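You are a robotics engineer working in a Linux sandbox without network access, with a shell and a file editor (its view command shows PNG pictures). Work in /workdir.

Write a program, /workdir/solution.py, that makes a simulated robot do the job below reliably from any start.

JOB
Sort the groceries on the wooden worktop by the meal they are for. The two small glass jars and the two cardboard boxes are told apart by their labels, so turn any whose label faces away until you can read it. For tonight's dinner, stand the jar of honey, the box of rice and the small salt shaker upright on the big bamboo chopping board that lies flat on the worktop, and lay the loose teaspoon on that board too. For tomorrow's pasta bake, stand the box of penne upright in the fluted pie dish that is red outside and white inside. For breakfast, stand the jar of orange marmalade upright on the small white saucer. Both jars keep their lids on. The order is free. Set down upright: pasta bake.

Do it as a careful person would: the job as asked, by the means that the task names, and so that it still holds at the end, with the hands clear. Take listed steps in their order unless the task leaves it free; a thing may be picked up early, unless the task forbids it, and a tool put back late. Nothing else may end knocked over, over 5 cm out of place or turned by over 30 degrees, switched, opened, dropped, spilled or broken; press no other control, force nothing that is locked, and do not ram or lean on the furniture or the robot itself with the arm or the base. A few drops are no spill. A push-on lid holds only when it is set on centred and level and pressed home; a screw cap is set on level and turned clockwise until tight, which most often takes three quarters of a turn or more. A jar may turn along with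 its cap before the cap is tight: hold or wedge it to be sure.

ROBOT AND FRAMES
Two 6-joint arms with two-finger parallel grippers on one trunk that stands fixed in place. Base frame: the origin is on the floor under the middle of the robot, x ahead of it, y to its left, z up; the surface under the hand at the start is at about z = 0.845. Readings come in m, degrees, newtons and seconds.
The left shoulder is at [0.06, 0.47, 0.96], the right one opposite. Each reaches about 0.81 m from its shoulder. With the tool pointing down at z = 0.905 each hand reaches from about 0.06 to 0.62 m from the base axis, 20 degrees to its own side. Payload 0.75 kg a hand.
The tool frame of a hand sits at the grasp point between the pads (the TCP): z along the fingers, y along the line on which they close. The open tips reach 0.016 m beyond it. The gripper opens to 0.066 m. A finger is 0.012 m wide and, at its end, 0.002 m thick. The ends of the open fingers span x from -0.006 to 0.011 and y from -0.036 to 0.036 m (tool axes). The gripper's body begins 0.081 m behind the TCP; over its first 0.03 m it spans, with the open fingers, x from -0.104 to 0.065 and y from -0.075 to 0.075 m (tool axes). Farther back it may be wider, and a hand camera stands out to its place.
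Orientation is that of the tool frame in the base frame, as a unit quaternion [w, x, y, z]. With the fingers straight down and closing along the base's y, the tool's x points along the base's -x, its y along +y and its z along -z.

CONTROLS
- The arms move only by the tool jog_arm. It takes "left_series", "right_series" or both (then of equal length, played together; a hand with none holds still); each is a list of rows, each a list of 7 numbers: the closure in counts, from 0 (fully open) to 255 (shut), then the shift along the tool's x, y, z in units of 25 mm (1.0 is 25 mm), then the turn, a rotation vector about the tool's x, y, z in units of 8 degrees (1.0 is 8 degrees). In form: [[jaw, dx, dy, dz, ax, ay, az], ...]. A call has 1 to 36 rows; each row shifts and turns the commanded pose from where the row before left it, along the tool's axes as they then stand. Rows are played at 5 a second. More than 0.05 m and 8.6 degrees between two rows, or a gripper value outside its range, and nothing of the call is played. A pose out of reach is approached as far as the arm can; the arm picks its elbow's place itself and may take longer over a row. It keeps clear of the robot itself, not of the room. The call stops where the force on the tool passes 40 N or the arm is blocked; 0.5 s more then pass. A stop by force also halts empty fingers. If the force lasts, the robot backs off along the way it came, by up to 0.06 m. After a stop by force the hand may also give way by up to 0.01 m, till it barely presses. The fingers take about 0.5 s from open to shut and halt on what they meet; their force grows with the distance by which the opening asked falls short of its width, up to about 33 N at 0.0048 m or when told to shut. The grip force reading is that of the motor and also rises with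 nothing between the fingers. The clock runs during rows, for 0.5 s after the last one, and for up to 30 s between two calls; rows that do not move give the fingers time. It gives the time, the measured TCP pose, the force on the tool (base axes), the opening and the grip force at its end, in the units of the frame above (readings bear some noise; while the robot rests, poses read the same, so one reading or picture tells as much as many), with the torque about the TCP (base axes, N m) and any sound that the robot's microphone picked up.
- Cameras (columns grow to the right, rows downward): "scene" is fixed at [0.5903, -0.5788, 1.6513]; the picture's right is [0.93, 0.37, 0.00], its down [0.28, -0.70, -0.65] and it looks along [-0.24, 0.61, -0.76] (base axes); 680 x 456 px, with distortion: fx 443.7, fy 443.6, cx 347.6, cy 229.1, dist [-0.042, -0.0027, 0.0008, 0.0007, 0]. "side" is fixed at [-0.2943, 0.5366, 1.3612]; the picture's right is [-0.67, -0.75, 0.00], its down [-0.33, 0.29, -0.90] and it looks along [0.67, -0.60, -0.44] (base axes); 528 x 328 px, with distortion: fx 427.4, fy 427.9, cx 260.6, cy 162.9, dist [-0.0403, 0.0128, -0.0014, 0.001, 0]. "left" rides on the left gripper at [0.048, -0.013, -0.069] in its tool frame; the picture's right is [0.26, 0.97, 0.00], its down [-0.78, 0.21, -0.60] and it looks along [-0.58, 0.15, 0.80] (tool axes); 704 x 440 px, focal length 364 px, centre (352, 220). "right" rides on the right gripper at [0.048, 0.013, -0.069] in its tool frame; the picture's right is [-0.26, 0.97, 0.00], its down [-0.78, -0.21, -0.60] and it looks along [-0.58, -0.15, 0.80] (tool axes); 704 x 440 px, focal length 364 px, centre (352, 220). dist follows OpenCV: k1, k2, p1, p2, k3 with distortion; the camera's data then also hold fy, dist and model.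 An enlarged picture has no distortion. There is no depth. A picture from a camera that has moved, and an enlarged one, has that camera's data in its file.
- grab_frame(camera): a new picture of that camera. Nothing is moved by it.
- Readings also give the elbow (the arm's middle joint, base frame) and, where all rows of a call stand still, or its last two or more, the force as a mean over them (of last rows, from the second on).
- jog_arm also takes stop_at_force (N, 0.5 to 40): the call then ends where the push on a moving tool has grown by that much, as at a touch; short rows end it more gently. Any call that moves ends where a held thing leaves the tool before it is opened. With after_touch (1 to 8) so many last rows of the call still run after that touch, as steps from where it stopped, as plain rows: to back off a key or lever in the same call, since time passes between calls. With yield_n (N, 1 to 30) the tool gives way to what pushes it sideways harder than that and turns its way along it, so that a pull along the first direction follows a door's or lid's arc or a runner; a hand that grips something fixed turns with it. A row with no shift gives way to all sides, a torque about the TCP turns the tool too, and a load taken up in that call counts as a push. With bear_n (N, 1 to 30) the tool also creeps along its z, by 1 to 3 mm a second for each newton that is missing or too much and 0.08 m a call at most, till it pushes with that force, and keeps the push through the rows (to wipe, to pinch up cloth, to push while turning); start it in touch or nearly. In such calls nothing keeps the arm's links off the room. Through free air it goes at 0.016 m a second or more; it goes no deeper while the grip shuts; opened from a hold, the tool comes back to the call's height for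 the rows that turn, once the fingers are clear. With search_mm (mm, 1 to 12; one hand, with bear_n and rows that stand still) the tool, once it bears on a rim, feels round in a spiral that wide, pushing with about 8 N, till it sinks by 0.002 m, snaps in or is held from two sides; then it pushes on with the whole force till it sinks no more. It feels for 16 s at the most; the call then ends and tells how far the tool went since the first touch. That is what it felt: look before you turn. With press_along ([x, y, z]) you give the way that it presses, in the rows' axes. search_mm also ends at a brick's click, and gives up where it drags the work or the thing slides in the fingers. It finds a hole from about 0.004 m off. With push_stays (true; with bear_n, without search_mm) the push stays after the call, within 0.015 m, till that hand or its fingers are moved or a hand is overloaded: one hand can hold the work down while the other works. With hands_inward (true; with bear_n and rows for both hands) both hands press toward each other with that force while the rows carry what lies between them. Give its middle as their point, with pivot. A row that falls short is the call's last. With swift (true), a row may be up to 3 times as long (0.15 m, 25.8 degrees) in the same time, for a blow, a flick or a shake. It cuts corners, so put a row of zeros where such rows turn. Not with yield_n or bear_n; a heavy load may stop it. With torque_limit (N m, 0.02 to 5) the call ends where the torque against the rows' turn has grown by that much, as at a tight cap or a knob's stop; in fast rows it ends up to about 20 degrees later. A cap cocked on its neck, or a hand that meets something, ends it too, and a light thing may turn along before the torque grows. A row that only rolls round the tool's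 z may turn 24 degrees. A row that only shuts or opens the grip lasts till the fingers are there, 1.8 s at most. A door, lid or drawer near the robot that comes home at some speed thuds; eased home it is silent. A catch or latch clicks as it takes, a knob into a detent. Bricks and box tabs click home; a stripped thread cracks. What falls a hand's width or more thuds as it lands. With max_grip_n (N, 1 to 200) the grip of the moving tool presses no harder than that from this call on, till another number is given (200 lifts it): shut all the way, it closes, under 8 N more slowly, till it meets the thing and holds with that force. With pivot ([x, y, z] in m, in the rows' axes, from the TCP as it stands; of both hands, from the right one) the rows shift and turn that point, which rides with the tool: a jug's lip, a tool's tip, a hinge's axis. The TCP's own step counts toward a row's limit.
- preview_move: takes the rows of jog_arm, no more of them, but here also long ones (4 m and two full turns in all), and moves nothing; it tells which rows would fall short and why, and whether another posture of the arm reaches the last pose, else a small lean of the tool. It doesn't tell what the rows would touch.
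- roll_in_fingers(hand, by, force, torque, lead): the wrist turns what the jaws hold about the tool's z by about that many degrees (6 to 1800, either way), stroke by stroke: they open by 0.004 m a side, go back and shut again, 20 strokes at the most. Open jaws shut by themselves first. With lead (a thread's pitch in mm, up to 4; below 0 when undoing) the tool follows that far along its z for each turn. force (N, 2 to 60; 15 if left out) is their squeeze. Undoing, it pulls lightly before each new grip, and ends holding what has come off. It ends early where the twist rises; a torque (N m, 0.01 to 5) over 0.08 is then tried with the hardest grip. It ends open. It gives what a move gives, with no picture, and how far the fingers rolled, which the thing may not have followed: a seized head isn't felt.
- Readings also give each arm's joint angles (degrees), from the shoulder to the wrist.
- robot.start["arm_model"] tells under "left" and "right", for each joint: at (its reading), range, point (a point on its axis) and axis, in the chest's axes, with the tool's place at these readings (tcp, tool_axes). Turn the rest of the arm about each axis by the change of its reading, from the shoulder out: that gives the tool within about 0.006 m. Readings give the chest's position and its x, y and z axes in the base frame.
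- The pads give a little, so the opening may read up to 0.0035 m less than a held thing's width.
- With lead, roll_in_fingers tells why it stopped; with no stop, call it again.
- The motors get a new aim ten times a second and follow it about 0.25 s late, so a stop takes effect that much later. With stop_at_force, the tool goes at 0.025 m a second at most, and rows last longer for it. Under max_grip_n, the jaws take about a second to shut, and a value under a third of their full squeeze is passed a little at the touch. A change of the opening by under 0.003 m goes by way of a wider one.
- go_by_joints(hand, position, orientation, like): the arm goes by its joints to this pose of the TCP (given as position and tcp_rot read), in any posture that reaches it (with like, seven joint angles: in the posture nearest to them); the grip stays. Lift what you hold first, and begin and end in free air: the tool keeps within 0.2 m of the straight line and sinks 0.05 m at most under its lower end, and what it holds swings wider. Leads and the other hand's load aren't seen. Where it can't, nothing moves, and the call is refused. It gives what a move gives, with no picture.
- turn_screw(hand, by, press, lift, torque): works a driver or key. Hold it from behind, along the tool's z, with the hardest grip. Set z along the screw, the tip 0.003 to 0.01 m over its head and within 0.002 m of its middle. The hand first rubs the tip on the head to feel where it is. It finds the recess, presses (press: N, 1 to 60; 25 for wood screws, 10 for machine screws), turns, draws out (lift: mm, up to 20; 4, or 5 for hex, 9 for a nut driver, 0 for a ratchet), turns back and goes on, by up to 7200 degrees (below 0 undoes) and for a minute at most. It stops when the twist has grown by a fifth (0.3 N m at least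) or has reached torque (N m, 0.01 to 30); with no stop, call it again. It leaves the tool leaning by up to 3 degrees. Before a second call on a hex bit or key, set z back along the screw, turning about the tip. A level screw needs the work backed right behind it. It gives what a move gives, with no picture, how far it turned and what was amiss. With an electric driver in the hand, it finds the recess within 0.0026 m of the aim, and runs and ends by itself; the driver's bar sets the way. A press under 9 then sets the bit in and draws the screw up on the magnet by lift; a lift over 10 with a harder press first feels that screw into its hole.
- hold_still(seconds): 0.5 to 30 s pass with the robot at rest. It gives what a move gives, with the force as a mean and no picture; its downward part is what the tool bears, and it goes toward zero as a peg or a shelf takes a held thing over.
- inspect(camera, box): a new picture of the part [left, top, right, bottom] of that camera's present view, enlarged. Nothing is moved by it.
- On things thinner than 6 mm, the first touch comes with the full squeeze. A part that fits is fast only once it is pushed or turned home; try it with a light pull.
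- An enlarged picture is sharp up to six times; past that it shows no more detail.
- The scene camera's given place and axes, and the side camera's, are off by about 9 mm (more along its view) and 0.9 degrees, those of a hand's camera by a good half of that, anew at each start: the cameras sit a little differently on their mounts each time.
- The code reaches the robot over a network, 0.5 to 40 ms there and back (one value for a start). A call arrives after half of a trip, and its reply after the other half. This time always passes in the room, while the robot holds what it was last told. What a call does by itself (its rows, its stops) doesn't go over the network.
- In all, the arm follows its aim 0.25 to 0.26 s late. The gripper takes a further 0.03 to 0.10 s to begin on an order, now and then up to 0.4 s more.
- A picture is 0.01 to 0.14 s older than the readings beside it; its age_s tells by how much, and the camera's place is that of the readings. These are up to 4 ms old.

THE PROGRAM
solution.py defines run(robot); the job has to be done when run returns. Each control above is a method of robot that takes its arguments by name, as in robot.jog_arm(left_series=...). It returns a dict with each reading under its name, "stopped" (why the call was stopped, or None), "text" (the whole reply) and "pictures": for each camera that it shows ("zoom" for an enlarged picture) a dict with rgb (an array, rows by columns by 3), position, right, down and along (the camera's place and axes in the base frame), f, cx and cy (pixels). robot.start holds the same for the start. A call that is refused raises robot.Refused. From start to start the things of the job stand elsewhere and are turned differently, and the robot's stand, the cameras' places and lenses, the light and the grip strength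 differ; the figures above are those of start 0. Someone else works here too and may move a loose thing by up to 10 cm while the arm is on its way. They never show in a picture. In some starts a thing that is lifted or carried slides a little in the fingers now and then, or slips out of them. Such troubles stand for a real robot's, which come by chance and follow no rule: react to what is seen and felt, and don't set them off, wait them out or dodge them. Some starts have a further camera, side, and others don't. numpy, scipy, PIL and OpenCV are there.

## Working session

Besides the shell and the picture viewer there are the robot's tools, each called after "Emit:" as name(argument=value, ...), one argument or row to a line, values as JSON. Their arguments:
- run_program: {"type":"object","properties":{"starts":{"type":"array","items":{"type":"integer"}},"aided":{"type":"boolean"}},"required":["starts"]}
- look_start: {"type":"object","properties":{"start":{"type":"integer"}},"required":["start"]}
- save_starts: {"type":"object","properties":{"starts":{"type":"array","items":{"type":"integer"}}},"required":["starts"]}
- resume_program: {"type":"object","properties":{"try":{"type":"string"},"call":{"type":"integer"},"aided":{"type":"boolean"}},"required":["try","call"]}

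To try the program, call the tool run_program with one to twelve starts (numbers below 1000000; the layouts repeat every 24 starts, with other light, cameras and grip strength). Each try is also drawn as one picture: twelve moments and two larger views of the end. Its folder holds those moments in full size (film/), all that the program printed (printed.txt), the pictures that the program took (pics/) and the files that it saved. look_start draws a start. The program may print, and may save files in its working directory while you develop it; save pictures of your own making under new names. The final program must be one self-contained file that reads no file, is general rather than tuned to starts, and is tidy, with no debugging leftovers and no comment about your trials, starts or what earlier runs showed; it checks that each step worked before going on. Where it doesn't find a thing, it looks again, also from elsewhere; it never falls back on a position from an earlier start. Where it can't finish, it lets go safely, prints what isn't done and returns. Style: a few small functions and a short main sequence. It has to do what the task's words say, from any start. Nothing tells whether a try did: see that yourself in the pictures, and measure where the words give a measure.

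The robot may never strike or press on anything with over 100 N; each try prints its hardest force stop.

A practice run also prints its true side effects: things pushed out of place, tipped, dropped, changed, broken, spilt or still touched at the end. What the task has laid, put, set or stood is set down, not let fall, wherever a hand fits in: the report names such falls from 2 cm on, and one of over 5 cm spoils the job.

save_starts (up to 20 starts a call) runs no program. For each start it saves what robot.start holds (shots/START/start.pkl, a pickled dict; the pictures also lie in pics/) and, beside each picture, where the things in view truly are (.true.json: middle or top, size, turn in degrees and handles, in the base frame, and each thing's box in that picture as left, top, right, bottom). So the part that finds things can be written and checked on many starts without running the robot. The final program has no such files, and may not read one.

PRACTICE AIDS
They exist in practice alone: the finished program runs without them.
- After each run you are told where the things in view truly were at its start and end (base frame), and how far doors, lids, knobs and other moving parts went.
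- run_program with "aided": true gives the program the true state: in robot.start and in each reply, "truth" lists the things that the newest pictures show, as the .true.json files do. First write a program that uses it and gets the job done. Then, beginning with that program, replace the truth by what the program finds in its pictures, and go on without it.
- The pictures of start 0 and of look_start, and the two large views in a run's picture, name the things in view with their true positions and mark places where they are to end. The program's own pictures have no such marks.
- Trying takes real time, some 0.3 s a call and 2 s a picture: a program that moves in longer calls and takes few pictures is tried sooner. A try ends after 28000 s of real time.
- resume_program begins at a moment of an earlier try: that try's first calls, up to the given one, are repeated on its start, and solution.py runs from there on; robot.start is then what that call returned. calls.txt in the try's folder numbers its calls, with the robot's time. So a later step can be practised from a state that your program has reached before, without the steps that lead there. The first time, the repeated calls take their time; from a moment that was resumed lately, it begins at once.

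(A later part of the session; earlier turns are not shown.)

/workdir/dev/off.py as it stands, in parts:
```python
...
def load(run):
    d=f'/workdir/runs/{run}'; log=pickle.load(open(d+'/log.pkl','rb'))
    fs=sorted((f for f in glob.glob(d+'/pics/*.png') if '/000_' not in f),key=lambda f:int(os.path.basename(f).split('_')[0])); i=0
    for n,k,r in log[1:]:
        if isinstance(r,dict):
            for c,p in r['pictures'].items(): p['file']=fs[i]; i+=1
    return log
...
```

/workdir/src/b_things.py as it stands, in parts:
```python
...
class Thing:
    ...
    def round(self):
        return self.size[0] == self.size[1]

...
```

```bash
cd /workdir && cat > dev/moved.py <<'E'
"""when did things move (truth) in a run"""
import sys,pickle,numpy as np
for run in sys.argv[1:]:
    log=pickle.load(open(run+'/log.pkl','rb')); last={}; lasti={}
    print('==',run)
    for i,(n,k,r) in enumerate(log):
        if isinstance(r,str): continue
        for t in r.get('truth',[]) or []:
            nm=t['name']; c=np.array(t.get('centre',t.get('top')))
            if nm in last and 'salt' not in nm and np.linalg.norm(c-last[nm])>0.0015: print(lasti[nm],'->',i,n,nm,((c-last[nm])*1e3).round(0),t.get('yaw'),t.get('tilt'))
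            last[nm]=c; lasti[nm]=i
E
python3 dev/moved.py runs/020_*
```

```text
== runs/020_start18
0 -> 0 start lid [ -22. -387.    7.] 94.0 0
0 -> 1 jog_arm lid [ 22. 387.  -7.] 92.0 0
1 -> 1 jog_arm lid [ -22. -387.    7.] 94.0 0
3 -> 7 go_by_joints lid [ 22. 387.  -7.] 92.0 0
7 -> 7 go_by_joints lid [ -22. -387.    7.] 94.0 0
7 -> 8 hold_still lid [ 22. 387.  -7.] 92.0 0
8 -> 8 hold_still lid [ -22. -387.    7.] 94.0 0
8 -> 9 grab_frame lid [ 22. 387.  -7.] 92.0 0
9 -> 9 grab_frame lid [ -22. -387.    7.] 94.0 0
9 -> 10 go_by_joints lid [ 22. 387.  -7.] 92.0 0
30 -> 36 go_by_joints lid [ -22. -387.    7.] 94.0 0
36 -> 36 go_by_joints lid [ 22. 387.  -7.] 92.0 0
36 -> 37 hold_still lid [ -22. -387.    7.] 94.0 0
37 -> 37 hold_still lid [ 22. 387.  -7.] 92.0 0
37 -> 38 grab_frame lid [ -22. -387.    7.] 94.0 0
38 -> 38 grab_frame lid [ 22. 387.  -7.] 92.0 0
38 -> 39 go_by_joints lid [ -22. -387.    7.] 94.0 0
59 -> 63 go_by_joints lid [ 22. 387.  -7.] 92.0 0
63 -> 63 go_by_joints lid [ -22. -387.    7.] 94.0 0
63 -> 64 jog_arm lid [ 22. 387.  -7.] 92.0 0
64 -> 64 jog_arm lid [ -22. -387.    7.] 94.0 0
64 -> 65 hold_still lid [ 22. 387.  -7.] 92.0 0
65 -> 65 hold_still lid [ -22. -387.    7.] 94.0 0
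65 -> 66 grab_frame lid [ 22. 387.  -7.] 92.0 0
66 -> 66 grab_frame lid [ -22. -387.    7.] 94.0 0
66 -> 67 hold_still lid [ 22. 387.  -7.] 92.0 0
67 -> 67 hold_still lid [ -22. -387.    7.] 94.0 0
67 -> 68 grab_frame lid [ 22. 387.  -7.] 92.0 0
68 -> 68 grab_frame lid [ -22. -387.    7.] 94.0 0
68 -> 69 jog_arm lid [ 22. 387.  -7.] 92.0 0
69 -> 69 jog_arm lid [ -22. -387.    7.] 94.0 0
69 -> 70 jog_arm lid [ 22. 387.  -7.] 92.0 0
70 -> 70 jog_arm lid [ -22. -387.    7.] 94.0 0
70 -> 71 jog_arm lid [ 22. 387.  -7.] 92.0 0
71 -> 71 jog_arm lid [ -22. -387.    7.] 94.0 0
71 -> 72 hold_still lid [ 22. 387.  -7.] 92.0 0
72 -> 72 hold_still lid [ -22. -387.    7.] 94.0 0
72 -> 73 grab_frame lid [ 22. 387.  -7.] 92.0 0
73 -> 73 grab_frame lid [ -22. -387.    7.] 94.0 0
73 -> 74 jog_arm honey jar [-26.  19.   0.] 64.0 0
73 -> 74 jog_arm lid [ -4. 406.  -7.] 64.0 0
74 -> 74 jog_arm lid [   4. -406.    7.] 94.0 0
74 -> 75 hold_still lid [ -4. 406.  -7.] 64.0 0
75 -> 75 hold_still lid [   4. -406.    7.] 94.0 0
75 -> 76 grab_frame lid [ -4. 406.  -7.] 64.0 0
76 -> 76 grab_frame lid [   4. -406.    7.] 94.0 0
76 -> 77 hold_still lid [ -4. 406.  -7.] 64.0 0
77 -> 77 hold_still lid [   4. -406.    7.] 94.0 0
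77 -> 78 grab_frame lid [ -4. 406.  -7.] 64.0 0
78 -> 78 grab_frame lid [   4. -406.    7.] 94.0 0
78 -> 79 jog_arm lid [ -4. 406.  -7.] 64.0 0
79 -> 79 jog_arm lid [   4. -406.    7.] 94.0 0
79 -> 80 jog_arm lid [ -4. 406.  -7.] 64.0 0
80 -> 80 jog_arm lid [   4. -406.    7.] 94.0 0
80 -> 81 jog_arm lid [ -4. 406.  -7.] 64.0 0
81 -> 81 jog_arm lid [   4. -406.    7.] 94.0 0
81 -> 82 jog_arm lid [ -4. 406.  -7.] 64.0 0
82 -> 82 jog_arm lid [   4. -406.    7.] 94.0 0
82 -> 83 jog_arm lid [ -4. 406.  -7.] 64.0 0
83 -> 83 jog_arm lid [   4. -406.    7.] 94.0 0
83 -> 84 jog_arm lid [ -4. 406.  -7.] 64.0 0
84 -> 84 jog_arm lid [   4. -406.    7.] 94.0 0
84 -> 85 jog_arm lid [ -4. 406.  -7.] 64.0 0
85 -> 85 jog_arm lid [   4. -406.    7.] 94.0 0
85 -> 86 jog_arm lid [ -4. 406.  -7.] 64.0 0
86 -> 86 jog_arm lid [   4. -406.    7.] 94.0 0
86 -> 87 jog_arm lid [ -4. 406.  -7.] 64.0 0
87 -> 87 jog_arm lid [   4. -406.    7.] 94.0 0
87 -> 88 jog_arm lid [ -4. 406.  -7.] 64.0 0
88 -> 88 jog_arm lid [   4. -406.    7.] 94.0 0
88 -> 89 jog_arm lid [ -4. 406.  -7.] 64.0 0
89 -> 89 jog_arm lid [   4. -406.    7.] 94.0 0
89 -> 90 jog_arm lid [ -4. 406.  -7.] 64.0 0
90 -> 90 jog_arm lid [   4. -406.    7.] 94.0 0
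90 -> 91 jog_arm lid [ -4. 406.  -7.] 64.0 0
91 -> 91 jog_arm lid [   4. -406.    7.] 94.0 0
91 -> 92 jog_arm lid [ -4. 406.  -7.] 64.0 0
92 -> 92 jog_arm lid [   4. -406.    7.] 94.0 0
92 -> 93 jog_arm lid [ -4. 406.  -7.] 64.0 0
93 -> 93 jog_arm lid [   4. -406.    7.] 94.0 0
93 -> 94 jog_arm lid [ -4. 406.  -7.] 64.0 0
94 -> 94 jog_arm lid [   4. -406.    7.] 94.0 0
94 -> 100 go_by_joints lid [ -4. 406.  -7.] 64.0 0
105 -> 109 go_by_joints lid [   4. -406.    7.] 94.0 0
114 -> 118 go_by_joints lid [ -4. 406.  -7.] 64.0 0
118 -> 118 go_by_joints lid [   4. -406.    7.] 94.0 0
118 -> 119 jog_arm lid [ -4. 406.  -7.] 64.0 0
119 -> 119 jog_arm lid [   4. -406.    7.] 94.0 0
119 -> 120 jog_arm lid [ -4. 406.  -7.] 64.0 0
120 -> 120 jog_arm lid [   4. -406.    7.] 94.0 0
120 -> 121 hold_still lid [ -4. 406.  -7.] 64.0 0
121 -> 121 hold_still lid [   4. -406.    7.] 94.0 0
121 -> 122 grab_frame lid [ -4. 406.  -7.] 64.0 0
122 -> 122 grab_frame lid [   4. -406.    7.] 94.0 0
122 -> 123 jog_arm lid [ -4. 406.  -7.] 64.0 0
123 -> 123 jog_arm lid [   4. -406.    7.] 94.0 0
123 -> 124 hold_still lid [ -4. 406.  -7.] 64.0 0
124 -> 124 hold_still lid [   4. -406.    7.] 94.0 0
124 -> 125 grab_frame lid [ -4. 406.  -7.] 64.0 0
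125 -> 125 grab_frame lid [   4. -406.    7.] 94.0 0
125 -> 126 hold_still lid [ -4. 406.  -7.] 64.0 0
126 -> 126 hold_still lid [   4. -406.    7.] 94.0 0
126 -> 127 grab_frame lid [ -4. 406.  -7.] 64.0 0
127 -> 127 grab_frame lid [   4. -406.    7.] 94.0 0
127 -> 128 jog_arm lid [ -4. 406.  -7.] 64.0 0
128 -> 128 jog_arm lid [   4. -406.    7.] 94.0 0
128 -> 129 jog_arm lid [ -4. 406.  -7.] 64.0 0
129 -> 129 jog_arm lid [   4. -406.    7.] 94.0 0
129 -> 130 jog_arm lid [ -4. 406.  -7.] 64.0 0
130 -> 130 jog_arm lid [   4. -406.    7.] 94.0 0
130 -> 131 hold_still lid [ -4. 406.  -7.] 64.0 0
131 -> 131 hold_still lid [   4. -406.    7.] 94.0 0
131 -> 132 grab_frame lid [ -4. 406.  -7.] 64.0 0
132 -> 132 grab_frame lid [   4. -406.    7.] 94.0 0
132 -> 133 jog_arm lid [ -4. 406.  -7.] 64.0 0
133 -> 133 jog_arm lid [   4. -406.    7.] 94.0 0
133 -> 134 hold_still lid [ -4. 406.  -7.] 64.0 0
134 -> 134 hold_still lid [   4. -406.    7.] 94.0 0
134 -> 135 grab_frame lid [ -4. 406.  -7.] 64.0 0
135 -> 135 grab_frame lid [   4. -406.    7.] 94.0 0
135 -> 136 hold_still lid [ -4. 406.  -7.] 64.0 0
136 -> 136 hold_still lid [   4. -406.    7.] 94.0 0
136 -> 137 grab_frame lid [ -4. 406.  -7.] 64.0 0
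137 -> 137 grab_frame lid [   4. -406.    7.] 94.0 0
137 -> 138 jog_arm lid [ -4. 406.  -7.] 64.0 0
138 -> 138 jog_arm lid [   4. -406.    7.] 94.0 0
138 -> 139 jog_arm lid [ -4. 406.  -7.] 64.0 0
139 -> 139 jog_arm lid [   4. -406.    7.] 94.0 0
139 -> 140 jog_arm lid [ -4. 406.  -7.] 64.0 0
140 -> 140 jog_arm lid [   4. -406.    7.] 94.0 0
140 -> 141 jog_arm lid [ -4. 406.  -7.] 64.0 0
141 -> 141 jog_arm lid [   4. -406.    7.] 94.0 0
141 -> 142 jog_arm lid [ -4. 406.  -7.] 64.0 0
142 -> 142 jog_arm lid [   4. -406.    7.] 94.0 0
142 -> 143 jog_arm lid [ -4. 406.  -7.] 64.0 0
143 -> 143 jog_arm lid [   4. -406.    7.] 94.0 0
143 -> 144 jog_arm lid [ -4. 406.  -7.] 64.0 0
144 -> 144 jog_arm lid [   4. -406.    7.] 94.0 0
144 -> 145 jog_arm lid [ -4. 406.  -7.] 64.0 0
145 -> 145 jog_arm lid [   4. -406.    7.] 94.0 0
145 -> 146 jog_arm lid [ -4. 406.  -7.] 64.0 0
146 -> 146 jog_arm lid [   4. -406.    7.] 94.0 0
146 -> 147 jog_arm lid [ -4. 406.  -7.] 64.0 0
147 -> 147 jog_arm lid [   4. -406.    7.] 94.0 0
147 -> 148 jog_arm lid [ -4. 406.  -7.] 64.0 0
148 -> 148 jog_arm lid [   4. -406.    7.] 94.0 0
148 -> 149 jog_arm lid [ -4. 406.  -7.] 64.0 0
149 -> 149 jog_arm lid [   4. -406.    7.] 94.0 0
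149 -> 150 jog_arm lid [ -4. 406.  -7.] 64.0 0
150 -> 150 jog_arm lid [   4. -406.    7.] 94.0 0
150 -> 157 go_by_joints lid [ -4. 406.  -7.] 64.0 0
157 -> 157 go_by_joints lid [   4. -406.    7.] 94.0 0
157 -> 158 jog_arm lid [ -4. 406.  -7.] 64.0 0
158 -> 158 jog_arm lid [   4. -406.    7.] 94.0 0
158 -> 159 hold_still lid [ -4. 406.  -7.] 64.0 0
159 -> 159 hold_still lid [   4. -406.    7.] 94.0 0
159 -> 160 grab_frame lid [ -4. 406.  -7.] 64.0 0
160 -> 160 grab_frame lid [   4. -406.    7.] 94.0 0
160 -> 161 hold_still lid [ -4. 406.  -7.] 64.0 0
161 -> 161 hold_still lid [   4. -406.    7.] 94.0 0
161 -> 162 grab_frame lid [ -4. 406.  -7.] 64.0 0
162 -> 162 grab_frame lid [   4. -406.    7.] 94.0 0
162 -> 163 jog_arm lid [ -4. 406.  -7.] 64.0 0
163 -> 163 jog_arm lid [   4. -406.    7.] 94.0 0
163 -> 164 jog_arm lid [ -4. 406.  -7.] 64.0 0
164 -> 164 jog_arm lid [   4. -406.    7.] 94.0 0
164 -> 165 jog_arm lid [ -4. 406.  -7.] 64.0 0
165 -> 165 jog_arm lid [   4. -406.    7.] 94.0 0
165 -> 166 hold_still lid [ -4. 406.  -7.] 64.0 0
166 -> 166 hold_still lid [   4. -406.    7.] 94.0 0
166 -> 167 grab_frame lid [ -4. 406.  -7.] 64.0 0
167 -> 167 grab_frame lid [   4. -406.    7.] 94.0 0
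167 -> 168 jog_arm lid [ -4. 406.  -7.] 64.0 0
168 -> 168 jog_arm lid [   4. -406.    7.] 94.0 0
168 -> 169 jog_arm lid [ -4. 406.  -7.] 64.0 0
169 -> 169 jog_arm lid [   4. -406.    7.] 94.0 0
169 -> 170 hold_still lid [ -4. 406.  -7.] 64.0 0
170 -> 170 hold_still lid [   4. -406.    7.] 94.0 0
170 -> 171 grab_frame lid [ -4. 406.  -7.] 64.0 0
171 -> 171 grab_frame lid [   4. -406.    7.] 94.0 0
171 -> 172 hold_still lid [ -4. 406.  -7.] 64.0 0
172 -> 172 hold_still lid [   4. -406.    7.] 94.0 0
172 -> 173 grab_frame lid [ -4. 406.  -7.] 64.0 0
173 -> 173 grab_frame lid [   4. -406.    7.] 94.0 0
173 -> 174 jog_arm lid [ -4. 406.  -7.] 64.0 0
174 -> 174 jog_arm lid [   4. -406.    7.] 94.0 0
174 -> 175 jog_arm lid [ -4. 406.  -7.] 64.0 0
175 -> 175 jog_arm lid [   4. -406.    7.] 94.0 0
175 -> 176 jog_arm lid [ -4. 406.  -7.] 64.0 0
176 -> 176 jog_arm lid [   4. -406.    7.] 94.0 0
176 -> 177 jog_arm lid [ -4. 406.  -7.] 64.0 0
177 -> 177 jog_arm lid [   4. -406.    7.] 94.0 0
177 -> 178 jog_arm lid [ -4. 406.  -7.] 64.0 0
178 -> 178 jog_arm lid [   4. -406.    7.] 94.0 0
178 -> 179 jog_arm lid [ -4. 406.  -7.] 64.0 0
179 -> 179 jog_arm lid [   4. -406.    7.] 94.0 0
179 -> 180 jog_arm lid [ -4. 406.  -7.] 64.0 0
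180 -> 180 jog_arm lid [   4. -406.    7.] 94.0 0
180 -> 181 jog_arm lid [ -4. 406.  -7.] 64.0 0
181 -> 181 jog_arm lid [   4. -406.    7.] 94.0 0
181 -> 182 jog_arm lid [ -4. 406.  -7.] 64.0 0
182 -> 182 jog_arm lid [   4. -406.    7.] 94.0 0
182 -> 183 jog_arm lid [ -4. 406.  -7.] 64.0 0
183 -> 183 jog_arm lid [   4. -406.    7.] 94.0 0
183 -> 184 jog_arm lid [ -4. 406.  -7.] 64.0 0
184 -> 184 jog_arm lid [   4. -406.    7.] 94.0 0
184 -> 185 jog_arm lid [ -4. 406.  -7.] 64.0 0
185 -> 185 jog_arm lid [   4. -406.    7.] 94.0 0
185 -> 186 jog_arm lid [ -4. 406.  -7.] 64.0 0
186 -> 186 jog_arm lid [   4. -406.    7.] 94.0 0
186 -> 187 jog_arm lid [ -4. 406.  -7.] 64.0 0
187 -> 187 jog_arm lid [   4. -406.    7.] 94.0 0
187 -> 188 jog_arm lid [ -4. 406.  -7.] 64.0 0
188 -> 188 jog_arm lid [   4. -406.    7.] 94.0 0
188 -> 189 jog_arm lid [ -4. 406.  -7.] 64.0 0
189 -> 189 jog_arm lid [   4. -406.    7.] 94.0 0
189 -> 190 jog_arm lid [ -4. 406.  -7.] 64.0 0
190 -> 190 jog_arm lid [   4. -406.    7.] 94.0 0
190 -> 196 go_by_joints lid [ -4. 406.  -7.] 64.0 0
201 -> 205 go_by_joints lid [   4. -406.    7.] 94.0 0
210 -> 214 go_by_joints lid [ -4. 406.  -7.] 64.0 0
214 -> 214 go_by_joints lid [   4. -406.    7.] 94.0 0
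214 -> 215 jog_arm lid [ -4. 406.  -7.] 64.0 0
215 -> 215 jog_arm lid [   4. -406.    7.] 94.0 0
215 -> 216 jog_arm lid [ -4. 406.  -7.] 64.0 0
216 -> 216 jog_arm lid [   4. -406.    7.] 94.0 0
216 -> 217 hold_still lid [ -4. 406.  -7.] 64.0 0
217 -> 217 hold_still lid [   4. -406.    7.] 94.0 0
217 -> 218 grab_frame lid [ -4. 406.  -7.] 64.0 0
218 -> 218 grab_frame lid [   4. -406.    7.] 94.0 0
218 -> 219 hold_still lid [ -4. 406.  -7.] 64.0 0
219 -> 219 hold_still lid [   4. -406.    7.] 94.0 0
219 -> 220 grab_frame lid [ -4. 406.  -7.] 64.0 0
220 -> 220 grab_frame lid [   4. -406.    7.] 94.0 0
220 -> 221 jog_arm lid [ -4. 406.  -7.] 64.0 0
221 -> 221 jog_arm lid [   4. -406.    7.] 94.0 0
221 -> 222 jog_arm lid [ -4. 406.  -7.] 64.0 0
222 -> 222 jog_arm lid [   4. -406.    7.] 94.0 0
222 -> 223 jog_arm lid [ -4. 406.  -7.] 64.0 0
223 -> 223 jog_arm lid [   4. -406.    7.] 94.0 0
223 -> 224 hold_still lid [ -4. 406.  -7.] 64.0 0
224 -> 224 hold_still lid [   4. -406.    7.] 94.0 0
224 -> 225 grab_frame lid [ -4. 406.  -7.] 64.0 0
225 -> 225 grab_frame lid [   4. -406.    7.] 94.0 0
225 -> 226 jog_arm honey jar [-2.  4.  0.] 65.0 0
225 -> 226 jog_arm lid [ -6. 410.  -7.] 65.0 0
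226 -> 226 jog_arm lid [   6. -410.    7.] 94.0 0
226 -> 227 hold_still lid [ -6. 410.  -6.] 64.0 0
227 -> 227 hold_still lid [   6. -410.    6.] 94.0 0
227 -> 228 grab_frame lid [ -6. 410.  -6.] 64.0 0
228 -> 228 grab_frame lid [   6. -410.    6.] 94.0 0
228 -> 229 hold_still lid [ -6. 410.  -6.] 64.0 0
229 -> 229 hold_still lid [   6. -410.    6.] 94.0 0
229 -> 230 grab_frame lid [ -6. 410.  -6.] 64.0 0
230 -> 230 grab_frame lid [   6. -410.    6.] 94.0 0
230 -> 231 jog_arm lid [ -6. 410.  -7.] 65.0 0
231 -> 231 jog_arm lid [   6. -410.    7.] 94.0 0
231 -> 232 jog_arm lid [ -6. 410.  -7.] 65.0 0
232 -> 232 jog_arm lid [   6. -410.    7.] 94.0 0
232 -> 233 jog_arm lid [ -6. 410.  -7.] 65.0 0
233 -> 233 jog_arm lid [   6. -410.    7.] 94.0 0
233 -> 234 jog_arm lid [ -6. 410.  -7.] 65.0 0
234 -> 234 jog_arm lid [   6. -410.    7.] 94.0 0
234 -> 235 jog_arm lid [ -6. 410.  -7.] 65.0 0
235 -> 235 jog_arm lid [   6. -410.    7.] 94.0 0
235 -> 236 jog_arm lid [ -6. 410.  -7.] 65.0 0
236 -> 236 jog_arm lid [   6. -410.    7.] 94.0 0
236 -> 237 jog_arm lid [ -6. 410.  -7.] 65.0 0
237 -> 237 jog_arm lid [   6. -410.    7.] 94.0 0
237 -> 238 jog_arm lid [ -6. 410.  -7.] 65.0 0
238 -> 238 jog_arm lid [   6. -410.    7.] 94.0 0
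238 -> 239 jog_arm lid [ -6. 410.  -7.] 65.0 0
239 -> 239 jog_arm lid [   6. -410.    7.] 94.0 0
239 -> 240 jog_arm lid [ -6. 410.  -7.] 65.0 0
240 -> 240 jog_arm lid [   6. -410.    7.] 94.0 0
240 -> 241 jog_arm lid [ -6. 410.  -7.] 65.0 0
241 -> 241 jog_arm lid [   6. -410.    7.] 94.0 0
241 -> 242 jog_arm lid [ -6. 410.  -7.] 65.0 0
242 -> 242 jog_arm lid [   6. -410.    7.] 94.0 0
242 -> 243 jog_arm lid [ -6. 410.  -7.] 65.0 0
243 -> 243 jog_arm lid [   6. -410.    7.] 94.0 0
243 -> 244 jog_arm lid [ -6. 410.  -7.] 65.0 0
244 -> 244 jog_arm lid [   6. -410.    7.] 94.0 0
244 -> 245 jog_arm lid [ -6. 410.  -7.] 65.0 0
245 -> 245 jog_arm lid [   6. -410.    7.] 94.0 0
245 -> 246 go_by_joints lid [ -6. 410.  -7.] 65.0 0
252 -> 252 go_by_joints lid [   6. -410.    7.] 94.0 0
252 -> 253 jog_arm lid [ -6. 410.  -7.] 65.0 0
253 -> 253 jog_arm lid [   6. -410.    7.] 94.0 0
253 -> 254 jog_arm lid [ -6. 410.  -7.] 65.0 0
254 -> 254 jog_arm lid [   6. -410.    7.] 94.0 0
254 -> 255 hold_still lid [ -6. 410.  -7.] 65.0 0
255 -> 255 hold_still lid [   6. -410.    7.] 94.0 0
255 -> 256 grab_frame lid [ -6. 410.  -7.] 65.0 0
256 -> 256 grab_frame lid [   6. -410.    7.] 94.0 0
256 -> 257 hold_still lid [ -6. 410.  -7.] 65.0 0
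257 -> 257 hold_still lid [   6. -410.    7.] 94.0 0
257 -> 258 grab_frame lid [ -6. 410.  -7.] 65.0 0
258 -> 258 grab_frame lid [   6. -410.    7.] 94.0 0
258 -> 259 jog_arm lid [ -6. 410.  -7.] 65.0 0
259 -> 259 jog_arm lid [   6. -410.    7.] 94.0 0
259 -> 260 jog_arm lid [ -6. 410.  -7.] 65.0 0
260 -> 260 jog_arm lid [   6. -410.    7.] 94.0 0
260 -> 261 jog_arm lid [ -6. 410.  -7.] 65.0 0
261 -> 261 jog_arm lid [   6. -410.    7.] 94.0 0
< truncated lines 307-1375 >
... [ -76. -348.    7.] -80.0 0
81 -> 82 jog_arm lid [ 76. 348.  -7.] -35.0 0
82 -> 82 jog_arm lid [ -76. -348.    7.] -80.0 0
82 -> 83 jog_arm lid [ 76. 348.  -7.] -35.0 0
83 -> 83 jog_arm lid [ -76. -348.    7.] -80.0 0
83 -> 84 jog_arm lid [ 76. 348.  -7.] -35.0 0
84 -> 84 jog_arm lid [ -76. -348.    7.] -80.0 0
84 -> 85 jog_arm lid [ 76. 348.  -7.] -35.0 0
85 -> 85 jog_arm lid [ -76. -348.    7.] -80.0 0
85 -> 86 jog_arm lid [ 76. 348.  -7.] -35.0 0
86 -> 86 jog_arm lid [ -76. -348.    7.] -80.0 0
86 -> 87 jog_arm lid [ 76. 348.  -7.] -35.0 0
87 -> 87 jog_arm lid [ -76. -348.    7.] -80.0 0
87 -> 88 jog_arm lid [ 76. 348.  -7.] -35.0 0
88 -> 88 jog_arm lid [ -76. -348.    7.] -80.0 0
88 -> 89 jog_arm lid [ 76. 348.  -7.] -35.0 0
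89 -> 89 jog_arm lid [ -76. -348.    7.] -80.0 0
89 -> 90 jog_arm lid [ 76. 348.  -7.] -35.0 0
90 -> 90 jog_arm lid [ -76. -348.    7.] -80.0 0
90 -> 91 jog_arm lid [ 76. 348.  -7.] -35.0 0
91 -> 91 jog_arm lid [ -76. -348.    7.] -80.0 0
91 -> 92 jog_arm lid [ 76. 348.  -7.] -35.0 0
92 -> 92 jog_arm lid [ -76. -348.    7.] -80.0 0
92 -> 93 jog_arm lid [ 76. 348.  -7.] -35.0 0
93 -> 93 jog_arm lid [ -76. -348.    7.] -80.0 0
93 -> 94 jog_arm lid [ 76. 348.  -7.] -35.0 0
94 -> 94 jog_arm lid [ -76. -348.    7.] -80.0 0
94 -> 95 jog_arm lid [ 76. 348.  -7.] -35.0 0
95 -> 95 jog_arm lid [ -76. -348.    7.] -80.0 0
95 -> 96 jog_arm lid [ 76. 348.  -7.] -35.0 0
96 -> 96 jog_arm lid [ -76. -348.    7.] -80.0 0
96 -> 102 go_by_joints lid [ 76. 348.  -7.] -35.0 0
107 -> 111 go_by_joints lid [ -76. -348.    7.] -80.0 0
113 -> 120 go_by_joints lid [ 76. 348.  -7.] -35.0 0
120 -> 120 go_by_joints lid [ -76. -348.    7.] -80.0 0
120 -> 121 jog_arm lid [ 76. 348.  -7.] -35.0 0
121 -> 121 jog_arm lid [ -76. -348.    7.] -80.0 0
121 -> 122 jog_arm lid [ 76. 348.  -7.] -35.0 0
122 -> 122 jog_arm lid [ -76. -348.    7.] -80.0 0
122 -> 123 hold_still lid [ 76. 348.  -7.] -35.0 0
123 -> 123 hold_still lid [ -76. -348.    7.] -80.0 0
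123 -> 124 grab_frame lid [ 76. 348.  -7.] -35.0 0
124 -> 124 grab_frame lid [ -76. -348.    7.] -80.0 0
124 -> 125 jog_arm lid [ 76. 348.  -7.] -35.0 0
125 -> 125 jog_arm lid [ -76. -348.    7.] -80.0 0
125 -> 126 hold_still lid [ 76. 348.  -7.] -35.0 0
126 -> 126 hold_still lid [ -76. -348.    7.] -80.0 0
126 -> 127 grab_frame lid [ 76. 348.  -7.] -35.0 0
127 -> 127 grab_frame lid [ -76. -348.    7.] -80.0 0
127 -> 128 hold_still lid [ 76. 348.  -7.] -35.0 0
128 -> 128 hold_still lid [ -76. -348.    7.] -80.0 0
128 -> 129 grab_frame lid [ 76. 348.  -7.] -35.0 0
129 -> 129 grab_frame lid [ -76. -348.    7.] -80.0 0
129 -> 130 jog_arm lid [ 76. 348.  -7.] -35.0 0
130 -> 130 jog_arm lid [ -76. -348.    7.] -80.0 0
130 -> 131 jog_arm lid [ 76. 348.  -7.] -35.0 0
131 -> 131 jog_arm lid [ -76. -348.    7.] -80.0 0
131 -> 132 jog_arm lid [ 76. 348.  -7.] -35.0 0
132 -> 132 jog_arm lid [ -76. -348.    7.] -80.0 0
132 -> 133 hold_still lid [ 76. 348.  -7.] -35.0 0
133 -> 133 hold_still lid [ -76. -348.    7.] -80.0 0
133 -> 134 grab_frame lid [ 76. 348.  -7.] -35.0 0
134 -> 134 grab_frame lid [ -76. -348.    7.] -80.0 0
134 -> 135 jog_arm lid [ 76. 348.  -7.] -35.0 0
135 -> 135 jog_arm lid [ -76. -348.    7.] -80.0 0
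135 -> 136 hold_still lid [ 76. 348.  -7.] -35.0 0
136 -> 136 hold_still lid [ -76. -348.    7.] -80.0 0
136 -> 137 grab_frame lid [ 76. 348.  -7.] -35.0 0
137 -> 137 grab_frame lid [ -76. -348.    7.] -80.0 0
137 -> 138 hold_still lid [ 76. 348.  -7.] -35.0 0
138 -> 138 hold_still lid [ -76. -348.    7.] -80.0 0
138 -> 139 grab_frame lid [ 76. 348.  -7.] -35.0 0
139 -> 139 grab_frame lid [ -76. -348.    7.] -80.0 0
139 -> 140 jog_arm lid [ 76. 348.  -7.] -35.0 0
140 -> 140 jog_arm lid [ -76. -348.    7.] -80.0 0
140 -> 141 jog_arm lid [ 76. 348.  -7.] -35.0 0
141 -> 141 jog_arm lid [ -76. -348.    7.] -80.0 0
141 -> 142 jog_arm lid [ 76. 348.  -7.] -35.0 0
142 -> 142 jog_arm lid [ -76. -348.    7.] -80.0 0
142 -> 143 jog_arm lid [ 76. 348.  -7.] -35.0 0
143 -> 143 jog_arm lid [ -76. -348.    7.] -80.0 0
143 -> 144 jog_arm lid [ 76. 348.  -7.] -35.0 0
144 -> 144 jog_arm lid [ -76. -348.    7.] -80.0 0
144 -> 145 jog_arm lid [ 76. 348.  -7.] -35.0 0
145 -> 145 jog_arm lid [ -76. -348.    7.] -80.0 0
145 -> 146 jog_arm lid [ 76. 348.  -7.] -35.0 0
146 -> 146 jog_arm lid [ -76. -348.    7.] -80.0 0
146 -> 147 jog_arm lid [ 76. 348.  -7.] -35.0 0
147 -> 147 jog_arm lid [ -76. -348.    7.] -80.0 0
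147 -> 148 jog_arm lid [ 76. 348.  -7.] -35.0 0
148 -> 148 jog_arm lid [ -76. -348.    7.] -80.0 0
148 -> 149 jog_arm lid [ 76. 348.  -7.] -35.0 0
149 -> 149 jog_arm lid [ -76. -348.    7.] -80.0 0
149 -> 150 jog_arm lid [ 76. 348.  -7.] -35.0 0
150 -> 150 jog_arm lid [ -76. -348.    7.] -80.0 0
150 -> 151 jog_arm lid [ 76. 348.  -7.] -35.0 0
151 -> 151 jog_arm lid [ -76. -348.    7.] -80.0 0
151 -> 152 jog_arm lid [ 76. 348.  -7.] -35.0 0
152 -> 152 jog_arm lid [ -76. -348.    7.] -80.0 0
152 -> 159 go_by_joints lid [ 76. 348.  -7.] -35.0 0
159 -> 159 go_by_joints lid [ -76. -348.    7.] -80.0 0
159 -> 160 jog_arm lid [ 76. 348.  -7.] -35.0 0
160 -> 160 jog_arm lid [ -76. -348.    7.] -80.0 0
160 -> 161 hold_still lid [ 76. 348.  -7.] -35.0 0
161 -> 161 hold_still lid [ -76. -348.    7.] -80.0 0
161 -> 162 grab_frame lid [ 76. 348.  -7.] -35.0 0
162 -> 162 grab_frame lid [ -76. -348.    7.] -80.0 0
162 -> 163 hold_still lid [ 76. 348.  -7.] -35.0 0
163 -> 163 hold_still lid [ -76. -348.    7.] -80.0 0
163 -> 164 grab_frame lid [ 76. 348.  -7.] -35.0 0
164 -> 164 grab_frame lid [ -76. -348.    7.] -80.0 0
164 -> 165 jog_arm lid [ 76. 348.  -7.] -35.0 0
165 -> 165 jog_arm lid [ -76. -348.    7.] -80.0 0
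165 -> 166 jog_arm lid [ 76. 348.  -7.] -35.0 0
166 -> 166 jog_arm lid [ -76. -348.    7.] -80.0 0
166 -> 167 jog_arm lid [ 76. 348.  -7.] -35.0 0
167 -> 167 jog_arm lid [ -76. -348.    7.] -80.0 0
167 -> 168 hold_still lid [ 76. 348.  -7.] -35.0 0
168 -> 168 hold_still lid [ -76. -348.    7.] -80.0 0
168 -> 169 grab_frame lid [ 76. 348.  -7.] -35.0 0
169 -> 169 grab_frame lid [ -76. -348.    7.] -80.0 0
169 -> 170 jog_arm lid [ 76. 348.  -7.] -35.0 0
170 -> 170 jog_arm lid [ -76. -348.    7.] -80.0 0
170 -> 171 jog_arm lid [ 76. 348.  -7.] -35.0 0
171 -> 171 jog_arm lid [ -76. -348.    7.] -80.0 0
171 -> 172 hold_still lid [ 76. 348.  -7.] -35.0 0
172 -> 172 hold_still lid [ -76. -348.    7.] -80.0 0
172 -> 173 grab_frame lid [ 76. 348.  -7.] -35.0 0
173 -> 173 grab_frame lid [ -76. -348.    7.] -80.0 0
173 -> 174 hold_still lid [ 76. 348.  -7.] -35.0 0
174 -> 174 hold_still lid [ -76. -348.    7.] -80.0 0
174 -> 175 grab_frame lid [ 76. 348.  -7.] -35.0 0
175 -> 175 grab_frame lid [ -76. -348.    7.] -80.0 0
175 -> 176 jog_arm lid [ 76. 349.  -7.] -36.0 0
176 -> 176 jog_arm lid [ -76. -349.    7.] -80.0 0
176 -> 177 jog_arm lid [ 76. 349.  -7.] -36.0 0
177 -> 177 jog_arm lid [ -76. -349.    7.] -80.0 0
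177 -> 178 jog_arm lid [ 76. 349.  -7.] -36.0 0
178 -> 178 jog_arm lid [ -76. -349.    7.] -80.0 0
178 -> 179 jog_arm lid [ 76. 349.  -7.] -36.0 0
179 -> 179 jog_arm lid [ -76. -349.    7.] -80.0 0
179 -> 180 jog_arm lid [ 76. 349.  -7.] -36.0 0
180 -> 180 jog_arm lid [ -76. -349.    7.] -80.0 0
180 -> 181 jog_arm lid [ 76. 349.  -7.] -36.0 0
181 -> 181 jog_arm lid [ -76. -349.    7.] -80.0 0
181 -> 182 jog_arm lid [ 76. 349.  -7.] -36.0 0
182 -> 182 jog_arm lid [ -76. -349.    7.] -80.0 0
182 -> 183 jog_arm lid [ 76. 349.  -7.] -36.0 0
183 -> 183 jog_arm lid [ -76. -349.    7.] -80.0 0
183 -> 184 jog_arm lid [ 76. 349.  -7.] -36.0 0
184 -> 184 jog_arm lid [ -76. -349.    7.] -80.0 0
184 -> 185 jog_arm lid [ 76. 349.  -7.] -36.0 0
185 -> 185 jog_arm lid [ -76. -349.    7.] -80.0 0
185 -> 186 jog_arm lid [ 76. 349.  -7.] -36.0 0
186 -> 186 jog_arm lid [ -76. -349.    7.] -80.0 0
186 -> 187 jog_arm lid [ 76. 349.  -7.] -36.0 0
187 -> 187 jog_arm lid [ -76. -349.    7.] -80.0 0
187 -> 188 jog_arm lid [ 76. 349.  -7.] -36.0 0
188 -> 188 jog_arm lid [ -76. -349.    7.] -80.0 0
188 -> 189 jog_arm lid [ 76. 349.  -7.] -36.0 0
189 -> 189 jog_arm lid [ -76. -349.    7.] -80.0 0
189 -> 195 go_by_joints lid [ 76. 349.  -7.] -36.0 0
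200 -> 204 go_by_joints lid [ -76. -349.    7.] -80.0 0
206 -> 213 go_by_joints lid [ 76. 349.  -7.] -36.0 0
213 -> 213 go_by_joints lid [ -76. -349.    7.] -80.0 0
213 -> 214 jog_arm lid [ 76. 349.  -7.] -36.0 0
214 -> 214 jog_arm lid [ -76. -349.    7.] -80.0 0
214 -> 215 jog_arm lid [ 76. 349.  -7.] -36.0 0
215 -> 215 jog_arm lid [ -76. -349.    7.] -80.0 0
215 -> 216 hold_still lid [ 76. 349.  -7.] -36.0 0
216 -> 216 hold_still lid [ -76. -349.    7.] -80.0 0
216 -> 217 grab_frame lid [ 76. 349.  -7.] -36.0 0
217 -> 217 grab_frame lid [ -76. -349.    7.] -80.0 0
217 -> 218 jog_arm lid [ 76. 349.  -7.] -36.0 0
218 -> 218 jog_arm lid [ -76. -349.    7.] -80.0 0
218 -> 219 hold_still lid [ 76. 349.  -7.] -36.0 0
219 -> 219 hold_still lid [ -76. -349.    7.] -80.0 0
219 -> 220 grab_frame lid [ 76. 349.  -7.] -36.0 0
220 -> 220 grab_frame lid [ -76. -349.    7.] -80.0 0
220 -> 221 hold_still lid [ 76. 349.  -7.] -36.0 0
221 -> 221 hold_still lid [ -76. -349.    7.] -80.0 0
221 -> 222 grab_frame lid [ 76. 349.  -7.] -36.0 0
222 -> 222 grab_frame lid [ -76. -349.    7.] -80.0 0
222 -> 223 jog_arm lid [ 76. 349.  -7.] -36.0 0
223 -> 223 jog_arm lid [ -76. -349.    7.] -80.0 0
223 -> 224 jog_arm lid [ 76. 349.  -7.] -36.0 0
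224 -> 224 jog_arm lid [ -76. -349.    7.] -80.0 0
224 -> 225 jog_arm lid [ 76. 349.  -7.] -36.0 0
225 -> 225 jog_arm lid [ -76. -349.    7.] -80.0 0
225 -> 226 hold_still lid [ 76. 349.  -7.] -36.0 0
226 -> 226 hold_still lid [ -76. -349.    7.] -80.0 0
226 -> 227 grab_frame lid [ 76. 349.  -7.] -36.0 0
227 -> 227 grab_frame lid [ -76. -349.    7.] -80.0 0
227 -> 228 jog_arm lid [ 76. 349.  -7.] -36.0 0
228 -> 228 jog_arm lid [ -76. -349.    7.] -80.0 0
228 -> 229 hold_still lid [ 76. 349.  -7.] -36.0 0
229 -> 229 hold_still lid [ -76. -349.    7.] -80.0 0
229 -> 230 grab_frame lid [ 76. 349.  -7.] -36.0 0
230 -> 230 grab_frame lid [ -76. -349.    7.] -80.0 0
230 -> 231 hold_still lid [ 76. 349.  -7.] -36.0 0
231 -> 231 hold_still lid [ -76. -349.    7.] -80.0 0
231 -> 232 grab_frame lid [ 76. 349.  -7.] -36.0 0
232 -> 232 grab_frame lid [ -76. -349.    7.] -80.0 0
232 -> 233 jog_arm lid [ 76. 349.  -7.] -36.0 0
233 -> 233 jog_arm lid [ -76. -349.    7.] -80.0 0
233 -> 234 jog_arm lid [ 76. 349.  -7.] -36.0 0
234 -> 234 jog_arm lid [ -76. -349.    7.] -80.0 0
234 -> 235 jog_arm lid [ 76. 349.  -7.] -36.0 0
235 -> 235 jog_arm lid [ -76. -349.    7.] -80.0 0
235 -> 236 jog_arm lid [ 76. 349.  -7.] -36.0 0
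236 -> 236 jog_arm lid [ -76. -349.    7.] -80.0 0
236 -> 237 jog_arm lid [ 76. 349.  -7.] -36.0 0
237 -> 237 jog_arm lid [ -76. -349.    7.] -80.0 0
237 -> 238 jog_arm lid [ 76. 349.  -7.] -36.0 0
238 -> 238 jog_arm lid [ -76. -349.    7.] -80.0 0
238 -> 239 jog_arm lid [ 76. 349.  -7.] -36.0 0
239 -> 239 jog_arm lid [ -76. -349.    7.] -80.0 0
239 -> 240 jog_arm lid [ 76. 349.  -7.] -36.0 0
240 -> 240 jog_arm lid [ -76. -349.    7.] -80.0 0
240 -> 241 jog_arm lid [ 76. 349.  -7.] -36.0 0
241 -> 241 jog_arm lid [ -76. -349.    7.] -80.0 0
241 -> 242 jog_arm lid [ 76. 349.  -7.] -36.0 0
242 -> 242 jog_arm lid [ -76. -349.    7.] -80.0 0
242 -> 243 jog_arm lid [ 76. 349.  -7.] -36.0 0
243 -> 243 jog_arm lid [ -76. -349.    7.] -80.0 0
243 -> 244 jog_arm lid [ 76. 349.  -7.] -36.0 0
244 -> 244 jog_arm lid [ -76. -349.    7.] -80.0 0
244 -> 245 jog_arm lid [ 76. 349.  -7.] -36.0 0
245 -> 245 jog_arm lid [ -76. -349.    7.] -80.0 0
245 -> 252 go_by_joints lid [ 76. 349.  -7.] -36.0 0
252 -> 252 go_by_joints lid [ -76. -349.    7.] -80.0 0
252 -> 253 jog_arm lid [ 76. 349.  -7.] -36.0 0
253 -> 253 jog_arm lid [ -76. -349.    7.] -80.0 0
253 -> 254 jog_arm lid [ 76. 349.  -7.] -36.0 0
254 -> 254 jog_arm lid [ -76. -349.    7.] -80.0 0
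254 -> 255 hold_still lid [ 76. 349.  -7.] -36.0 0
255 -> 255 hold_still lid [ -76. -349.    7.] -80.0 0
255 -> 256 grab_frame lid [ 76. 349.  -7.] -36.0 0
256 -> 256 grab_frame lid [ -76. -349.    7.] -80.0 0
256 -> 257 jog_arm lid [ 76. 349.  -7.] -36.0 0
257 -> 257 jog_arm lid [ -76. -349.    7.] -80.0 0
257 -> 258 hold_still lid [ 76. 349.  -7.] -36.0 0
258 -> 258 hold_still lid [ -76. -349.    7.] -80.0 0
258 -> 259 grab_frame lid [ 76. 349.  -7.] -36.0 0
259 -> 259 grab_frame lid [ -76. -349.    7.] -80.0 0
259 -> 260 hold_still lid [ 76. 349.  -7.] -36.0 0
260 -> 260 hold_still lid [ -76. -349.    7.] -80.0 0
260 -> 261 grab_frame lid [ 76. 349.  -7.] -36.0 0
261 -> 261 grab_frame lid [ -76. -349.    7.] -80.0 0
261 -> 262 jog_arm lid [ 76. 349.  -7.] -36.0 0
262 -> 262 jog_arm lid [ -76. -349.    7.] -80.0 0
262 -> 263 jog_arm lid [ 76. 349.  -7.] -36.0 0
263 -> 263 jog_arm lid [ -76. -349.    7.] -80.0 0
263 -> 264 jog_arm lid [ 76. 349.  -7.] -36.0 0
264 -> 264 jog_arm lid [ -76. -349.    7.] -80.0 0
264 -> 265 hold_still lid [ 76. 349.  -7.] -36.0 0
265 -> 265 hold_still lid [ -76. -349.    7.] -80.0 0
265 -> 266 grab_frame lid [ 76. 349.  -7.] -36.0 0
266 -> 266 grab_frame lid [ -76. -349.    7.] -80.0 0
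266 -> 267 jog_arm lid [ 76. 349.  -7.] -36.0 0
267 -> 267 jog_arm lid [ -76. -349.    7.] -80.0 0
267 -> 268 hold_still lid [ 76. 349.  -7.] -36.0 0
268 -> 268 hold_still lid [ -76. -349.    7.] -80.0 0
268 -> 269 grab_frame lid [ 76. 349.  -7.] -36.0 0
269 -> 269 grab_frame lid [ -76. -349.    7.] -80.0 0
269 -> 270 hold_still lid [ 76. 349.  -7.] -36.0 0
270 -> 270 hold_still lid [ -76. -349.    7.] -80.0 0
270 -> 271 grab_frame lid [ 76. 349.  -7.] -36.0 0
271 -> 271 grab_frame lid [ -76. -349.    7.] -80.0 0
271 -> 272 jog_arm lid [ 76. 349.  -7.] -36.0 0
272 -> 272 jog_arm lid [ -76. -349.    7.] -80.0 0
272 -> 273 jog_arm lid [ 76. 349.  -7.] -36.0 0
273 -> 273 jog_arm lid [ -76. -349.    7.] -80.0 0
273 -> 274 jog_arm lid [ 76. 349.  -7.] -36.0 0
274 -> 274 jog_arm lid [ -76. -349.    7.] -80.0 0
274 -> 275 jog_arm lid [ 76. 349.  -7.] -36.0 0
275 -> 275 jog_arm lid [ -76. -349.    7.] -80.0 0
275 -> 276 jog_arm lid [ 76. 349.  -7.] -36.0 0
276 -> 276 jog_arm lid [ -76. -349.    7.] -80.0 0
276 -> 277 jog_arm lid [ 76. 349.  -7.] -36.0 0
277 -> 277 jog_arm lid [ -76. -349.    7.] -80.0 0
277 -> 278 jog_arm lid [ 76. 349.  -7.] -36.0 0
278 -> 278 jog_arm lid [ -76. -349.    7.] -80.0 0
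278 -> 279 jog_arm lid [ 76. 349.  -7.] -36.0 0
279 -> 279 jog_arm lid [ -76. -349.    7.] -80.0 0
279 -> 280 jog_arm lid [ 76. 349.  -7.] -36.0 0
280 -> 280 jog_arm lid [ -76. -349.    7.] -80.0 0
280 -> 281 jog_arm lid [ 76. 349.  -7.] -36.0 0
281 -> 281 jog_arm lid [ -76. -349.    7.] -80.0 0
281 -> 282 jog_arm lid [ 76. 349.  -7.] -36.0 0
282 -> 282 jog_arm lid [ -76. -349.    7.] -80.0 0
282 -> 283 jog_arm lid [ 76. 349.  -7.] -36.0 0
283 -> 283 jog_arm lid [ -76. -349.    7.] -80.0 0
283 -> 284 jog_arm lid [ 76. 349.  -7.] -36.0 0
284 -> 284 jog_arm lid [ -76. -349.    7.] -80.0 0
284 -> 291 go_by_joints lid [ 76. 349.  -7.] -36.0 0
296 -> 300 go_by_joints lid [ -76. -349.    7.] -80.0 0
```

```bash
cd /workdir && sed -i "s/'salt' not in nm/'salt' not in nm and nm!='lid'/" dev/moved.py && python3 dev/moved.py runs/020_* | head -30; grep -n "^\[\(6[0-9]\|7[0-9]\) " runs/020_start18/trace.txt | cut -c1-170 | head -24
```

```text
== runs/020_start18
73 -> 74 jog_arm honey jar [-26.  19.   0.] 64.0 0
225 -> 226 jog_arm honey jar [-2.  4.  0.] 65.0 0
303 -> 304 jog_arm pasta box [ 5. -4.  0.] -92.0 0
== runs/020_start33
73 -> 74 jog_arm honey jar [3. 3. 2.] -173.0 5
74 -> 75 jog_arm honey jar [1. 2. 1.] -176.0 7
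77 -> 78 jog_arm honey jar [ 0. -2. -3.] -176.0 0
140 -> 141 jog_arm honey jar [2. 1. 0.] -179.0 0
== runs/020_start37
73 -> 74 jog_arm honey jar [-3. 17.  0.] -94.0 0
172 -> 173 jog_arm honey jar [-5.  7.  4.] -94.0 10
177 -> 178 jog_arm honey jar [ 2.  2. -4.] -93.0 0
== runs/020_start41
73 -> 74 jog_arm honey jar [-2.  3.  0.] -34.0 0
7:[62 p20] TRACK 18  MISSING ['penne', 'rice', 'marmalade', 'honey', 'pie dish', 'saucer', 'salt', 'board', 'teaspoon']
8:[62 p20] LABELDIR marmalade 18 5 true 5.0
9:[62 p20] LABELDIR honey 18 5 true 2.0
10:[62 p20] FIND 18 penne 0.55 e(8,7) | rice 0.62 e(2,8) | marma 0.56 e(8,7) | honey 0.49 e(5,8) | pie d 0.75 e(10,10) | sauce 0.76 e(6,6) | salt 0.69 e(6,7) | board 0.48
11:[62 p20]   paint green 175 0.73
12:[62 p20]   paint teal 175 0.00
13:[62 p20] LABEL penne says penne
14:[62 p20]   paint green 181 0.06
15:[62 p20]   paint teal 181 0.44
16:[62 p20] LABEL rice says rice
17:[62 p20] PLAN salt 11.6 ('left', 50, -90) [  0.31    0.15    0.845 -90.    -90.   ]
18:[63 p20]     grip 0.0662 w 66.0 [0.4297 0.0754 1.1838]
19:[64 p20]     follow 10  at [0.433 0.072 0.952] off [-1.3 -0.5  1. ] dq [ 0.1 -0.2  0.  -0.1  0.1 -0.2] F [ 4. -3.  1.] w 66.0
20:[66 p21]   fit salt 0.31 e(5,7) shift [-0.6 -0.6  0. ] 0.0 errs [ 0.58  0.2   0.03 -3.85 -0.78  1.65]
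21:[68 p22] calm penne 0.96 rice 0.96 marma 0.94 honey 0.96 pie d 0.96 sauce 0.97 salt 0.90 board 0.96 teasp 0.96
22:[69 p22]     follow 9  at [0.432 0.071 0.907] off [ 0.8  0.  -0.8] dq [-0.1  0.1 -0.1  0.1 -0.1 -0.1] F [-2.  1.  0.] w 66.0
23:[70 p22]     grip 0 w 35.2 [0.4332 0.0713 0.9064]
24:[71 p22]     follow 11  at [0.432 0.071 0.972] off [ 2.1  0.9 -4.6] dq [-0.1  0.5  0.1 -0.  -0.4 -0.2] F [  2.  -1. -11.] w 35.2
25:[73 p23]   fit salt 0.15 e(7,10) shift [2.4 3.2 8.3] 0.0 errs [ 0.63  0.22  0.03 -3.9  -0.8   1.69]
26:[73 p23]   SUNK 0 [0, [0.906, 0.995]] 0.910
27:[74 p23]     follow 16  at [0.31  0.148 0.94 ] off [-1.   0.6 -0.4] dq [-0.  -0.1  0.3  0.2 -0.   0.4] F [-10.  19.  -3.] w 35.2
28:[76 p24] calm penne 0.96 rice 0.96 marma 0.94 honey 0.75 pie d 0.97 sauce 0.96 salt 1.00 board 0.96 teasp 1.00
29:[78 p25]   fit salt 0.14 e(15,-21) shift [  8.1 -10.4   7.7] 0.0 errs [ 0.6   0.21  0.06 -4.12 -0.4   1.6 ]
30:[78 p25]   SUNK 0 [91, [0.902, 0.961]] 0.910
```

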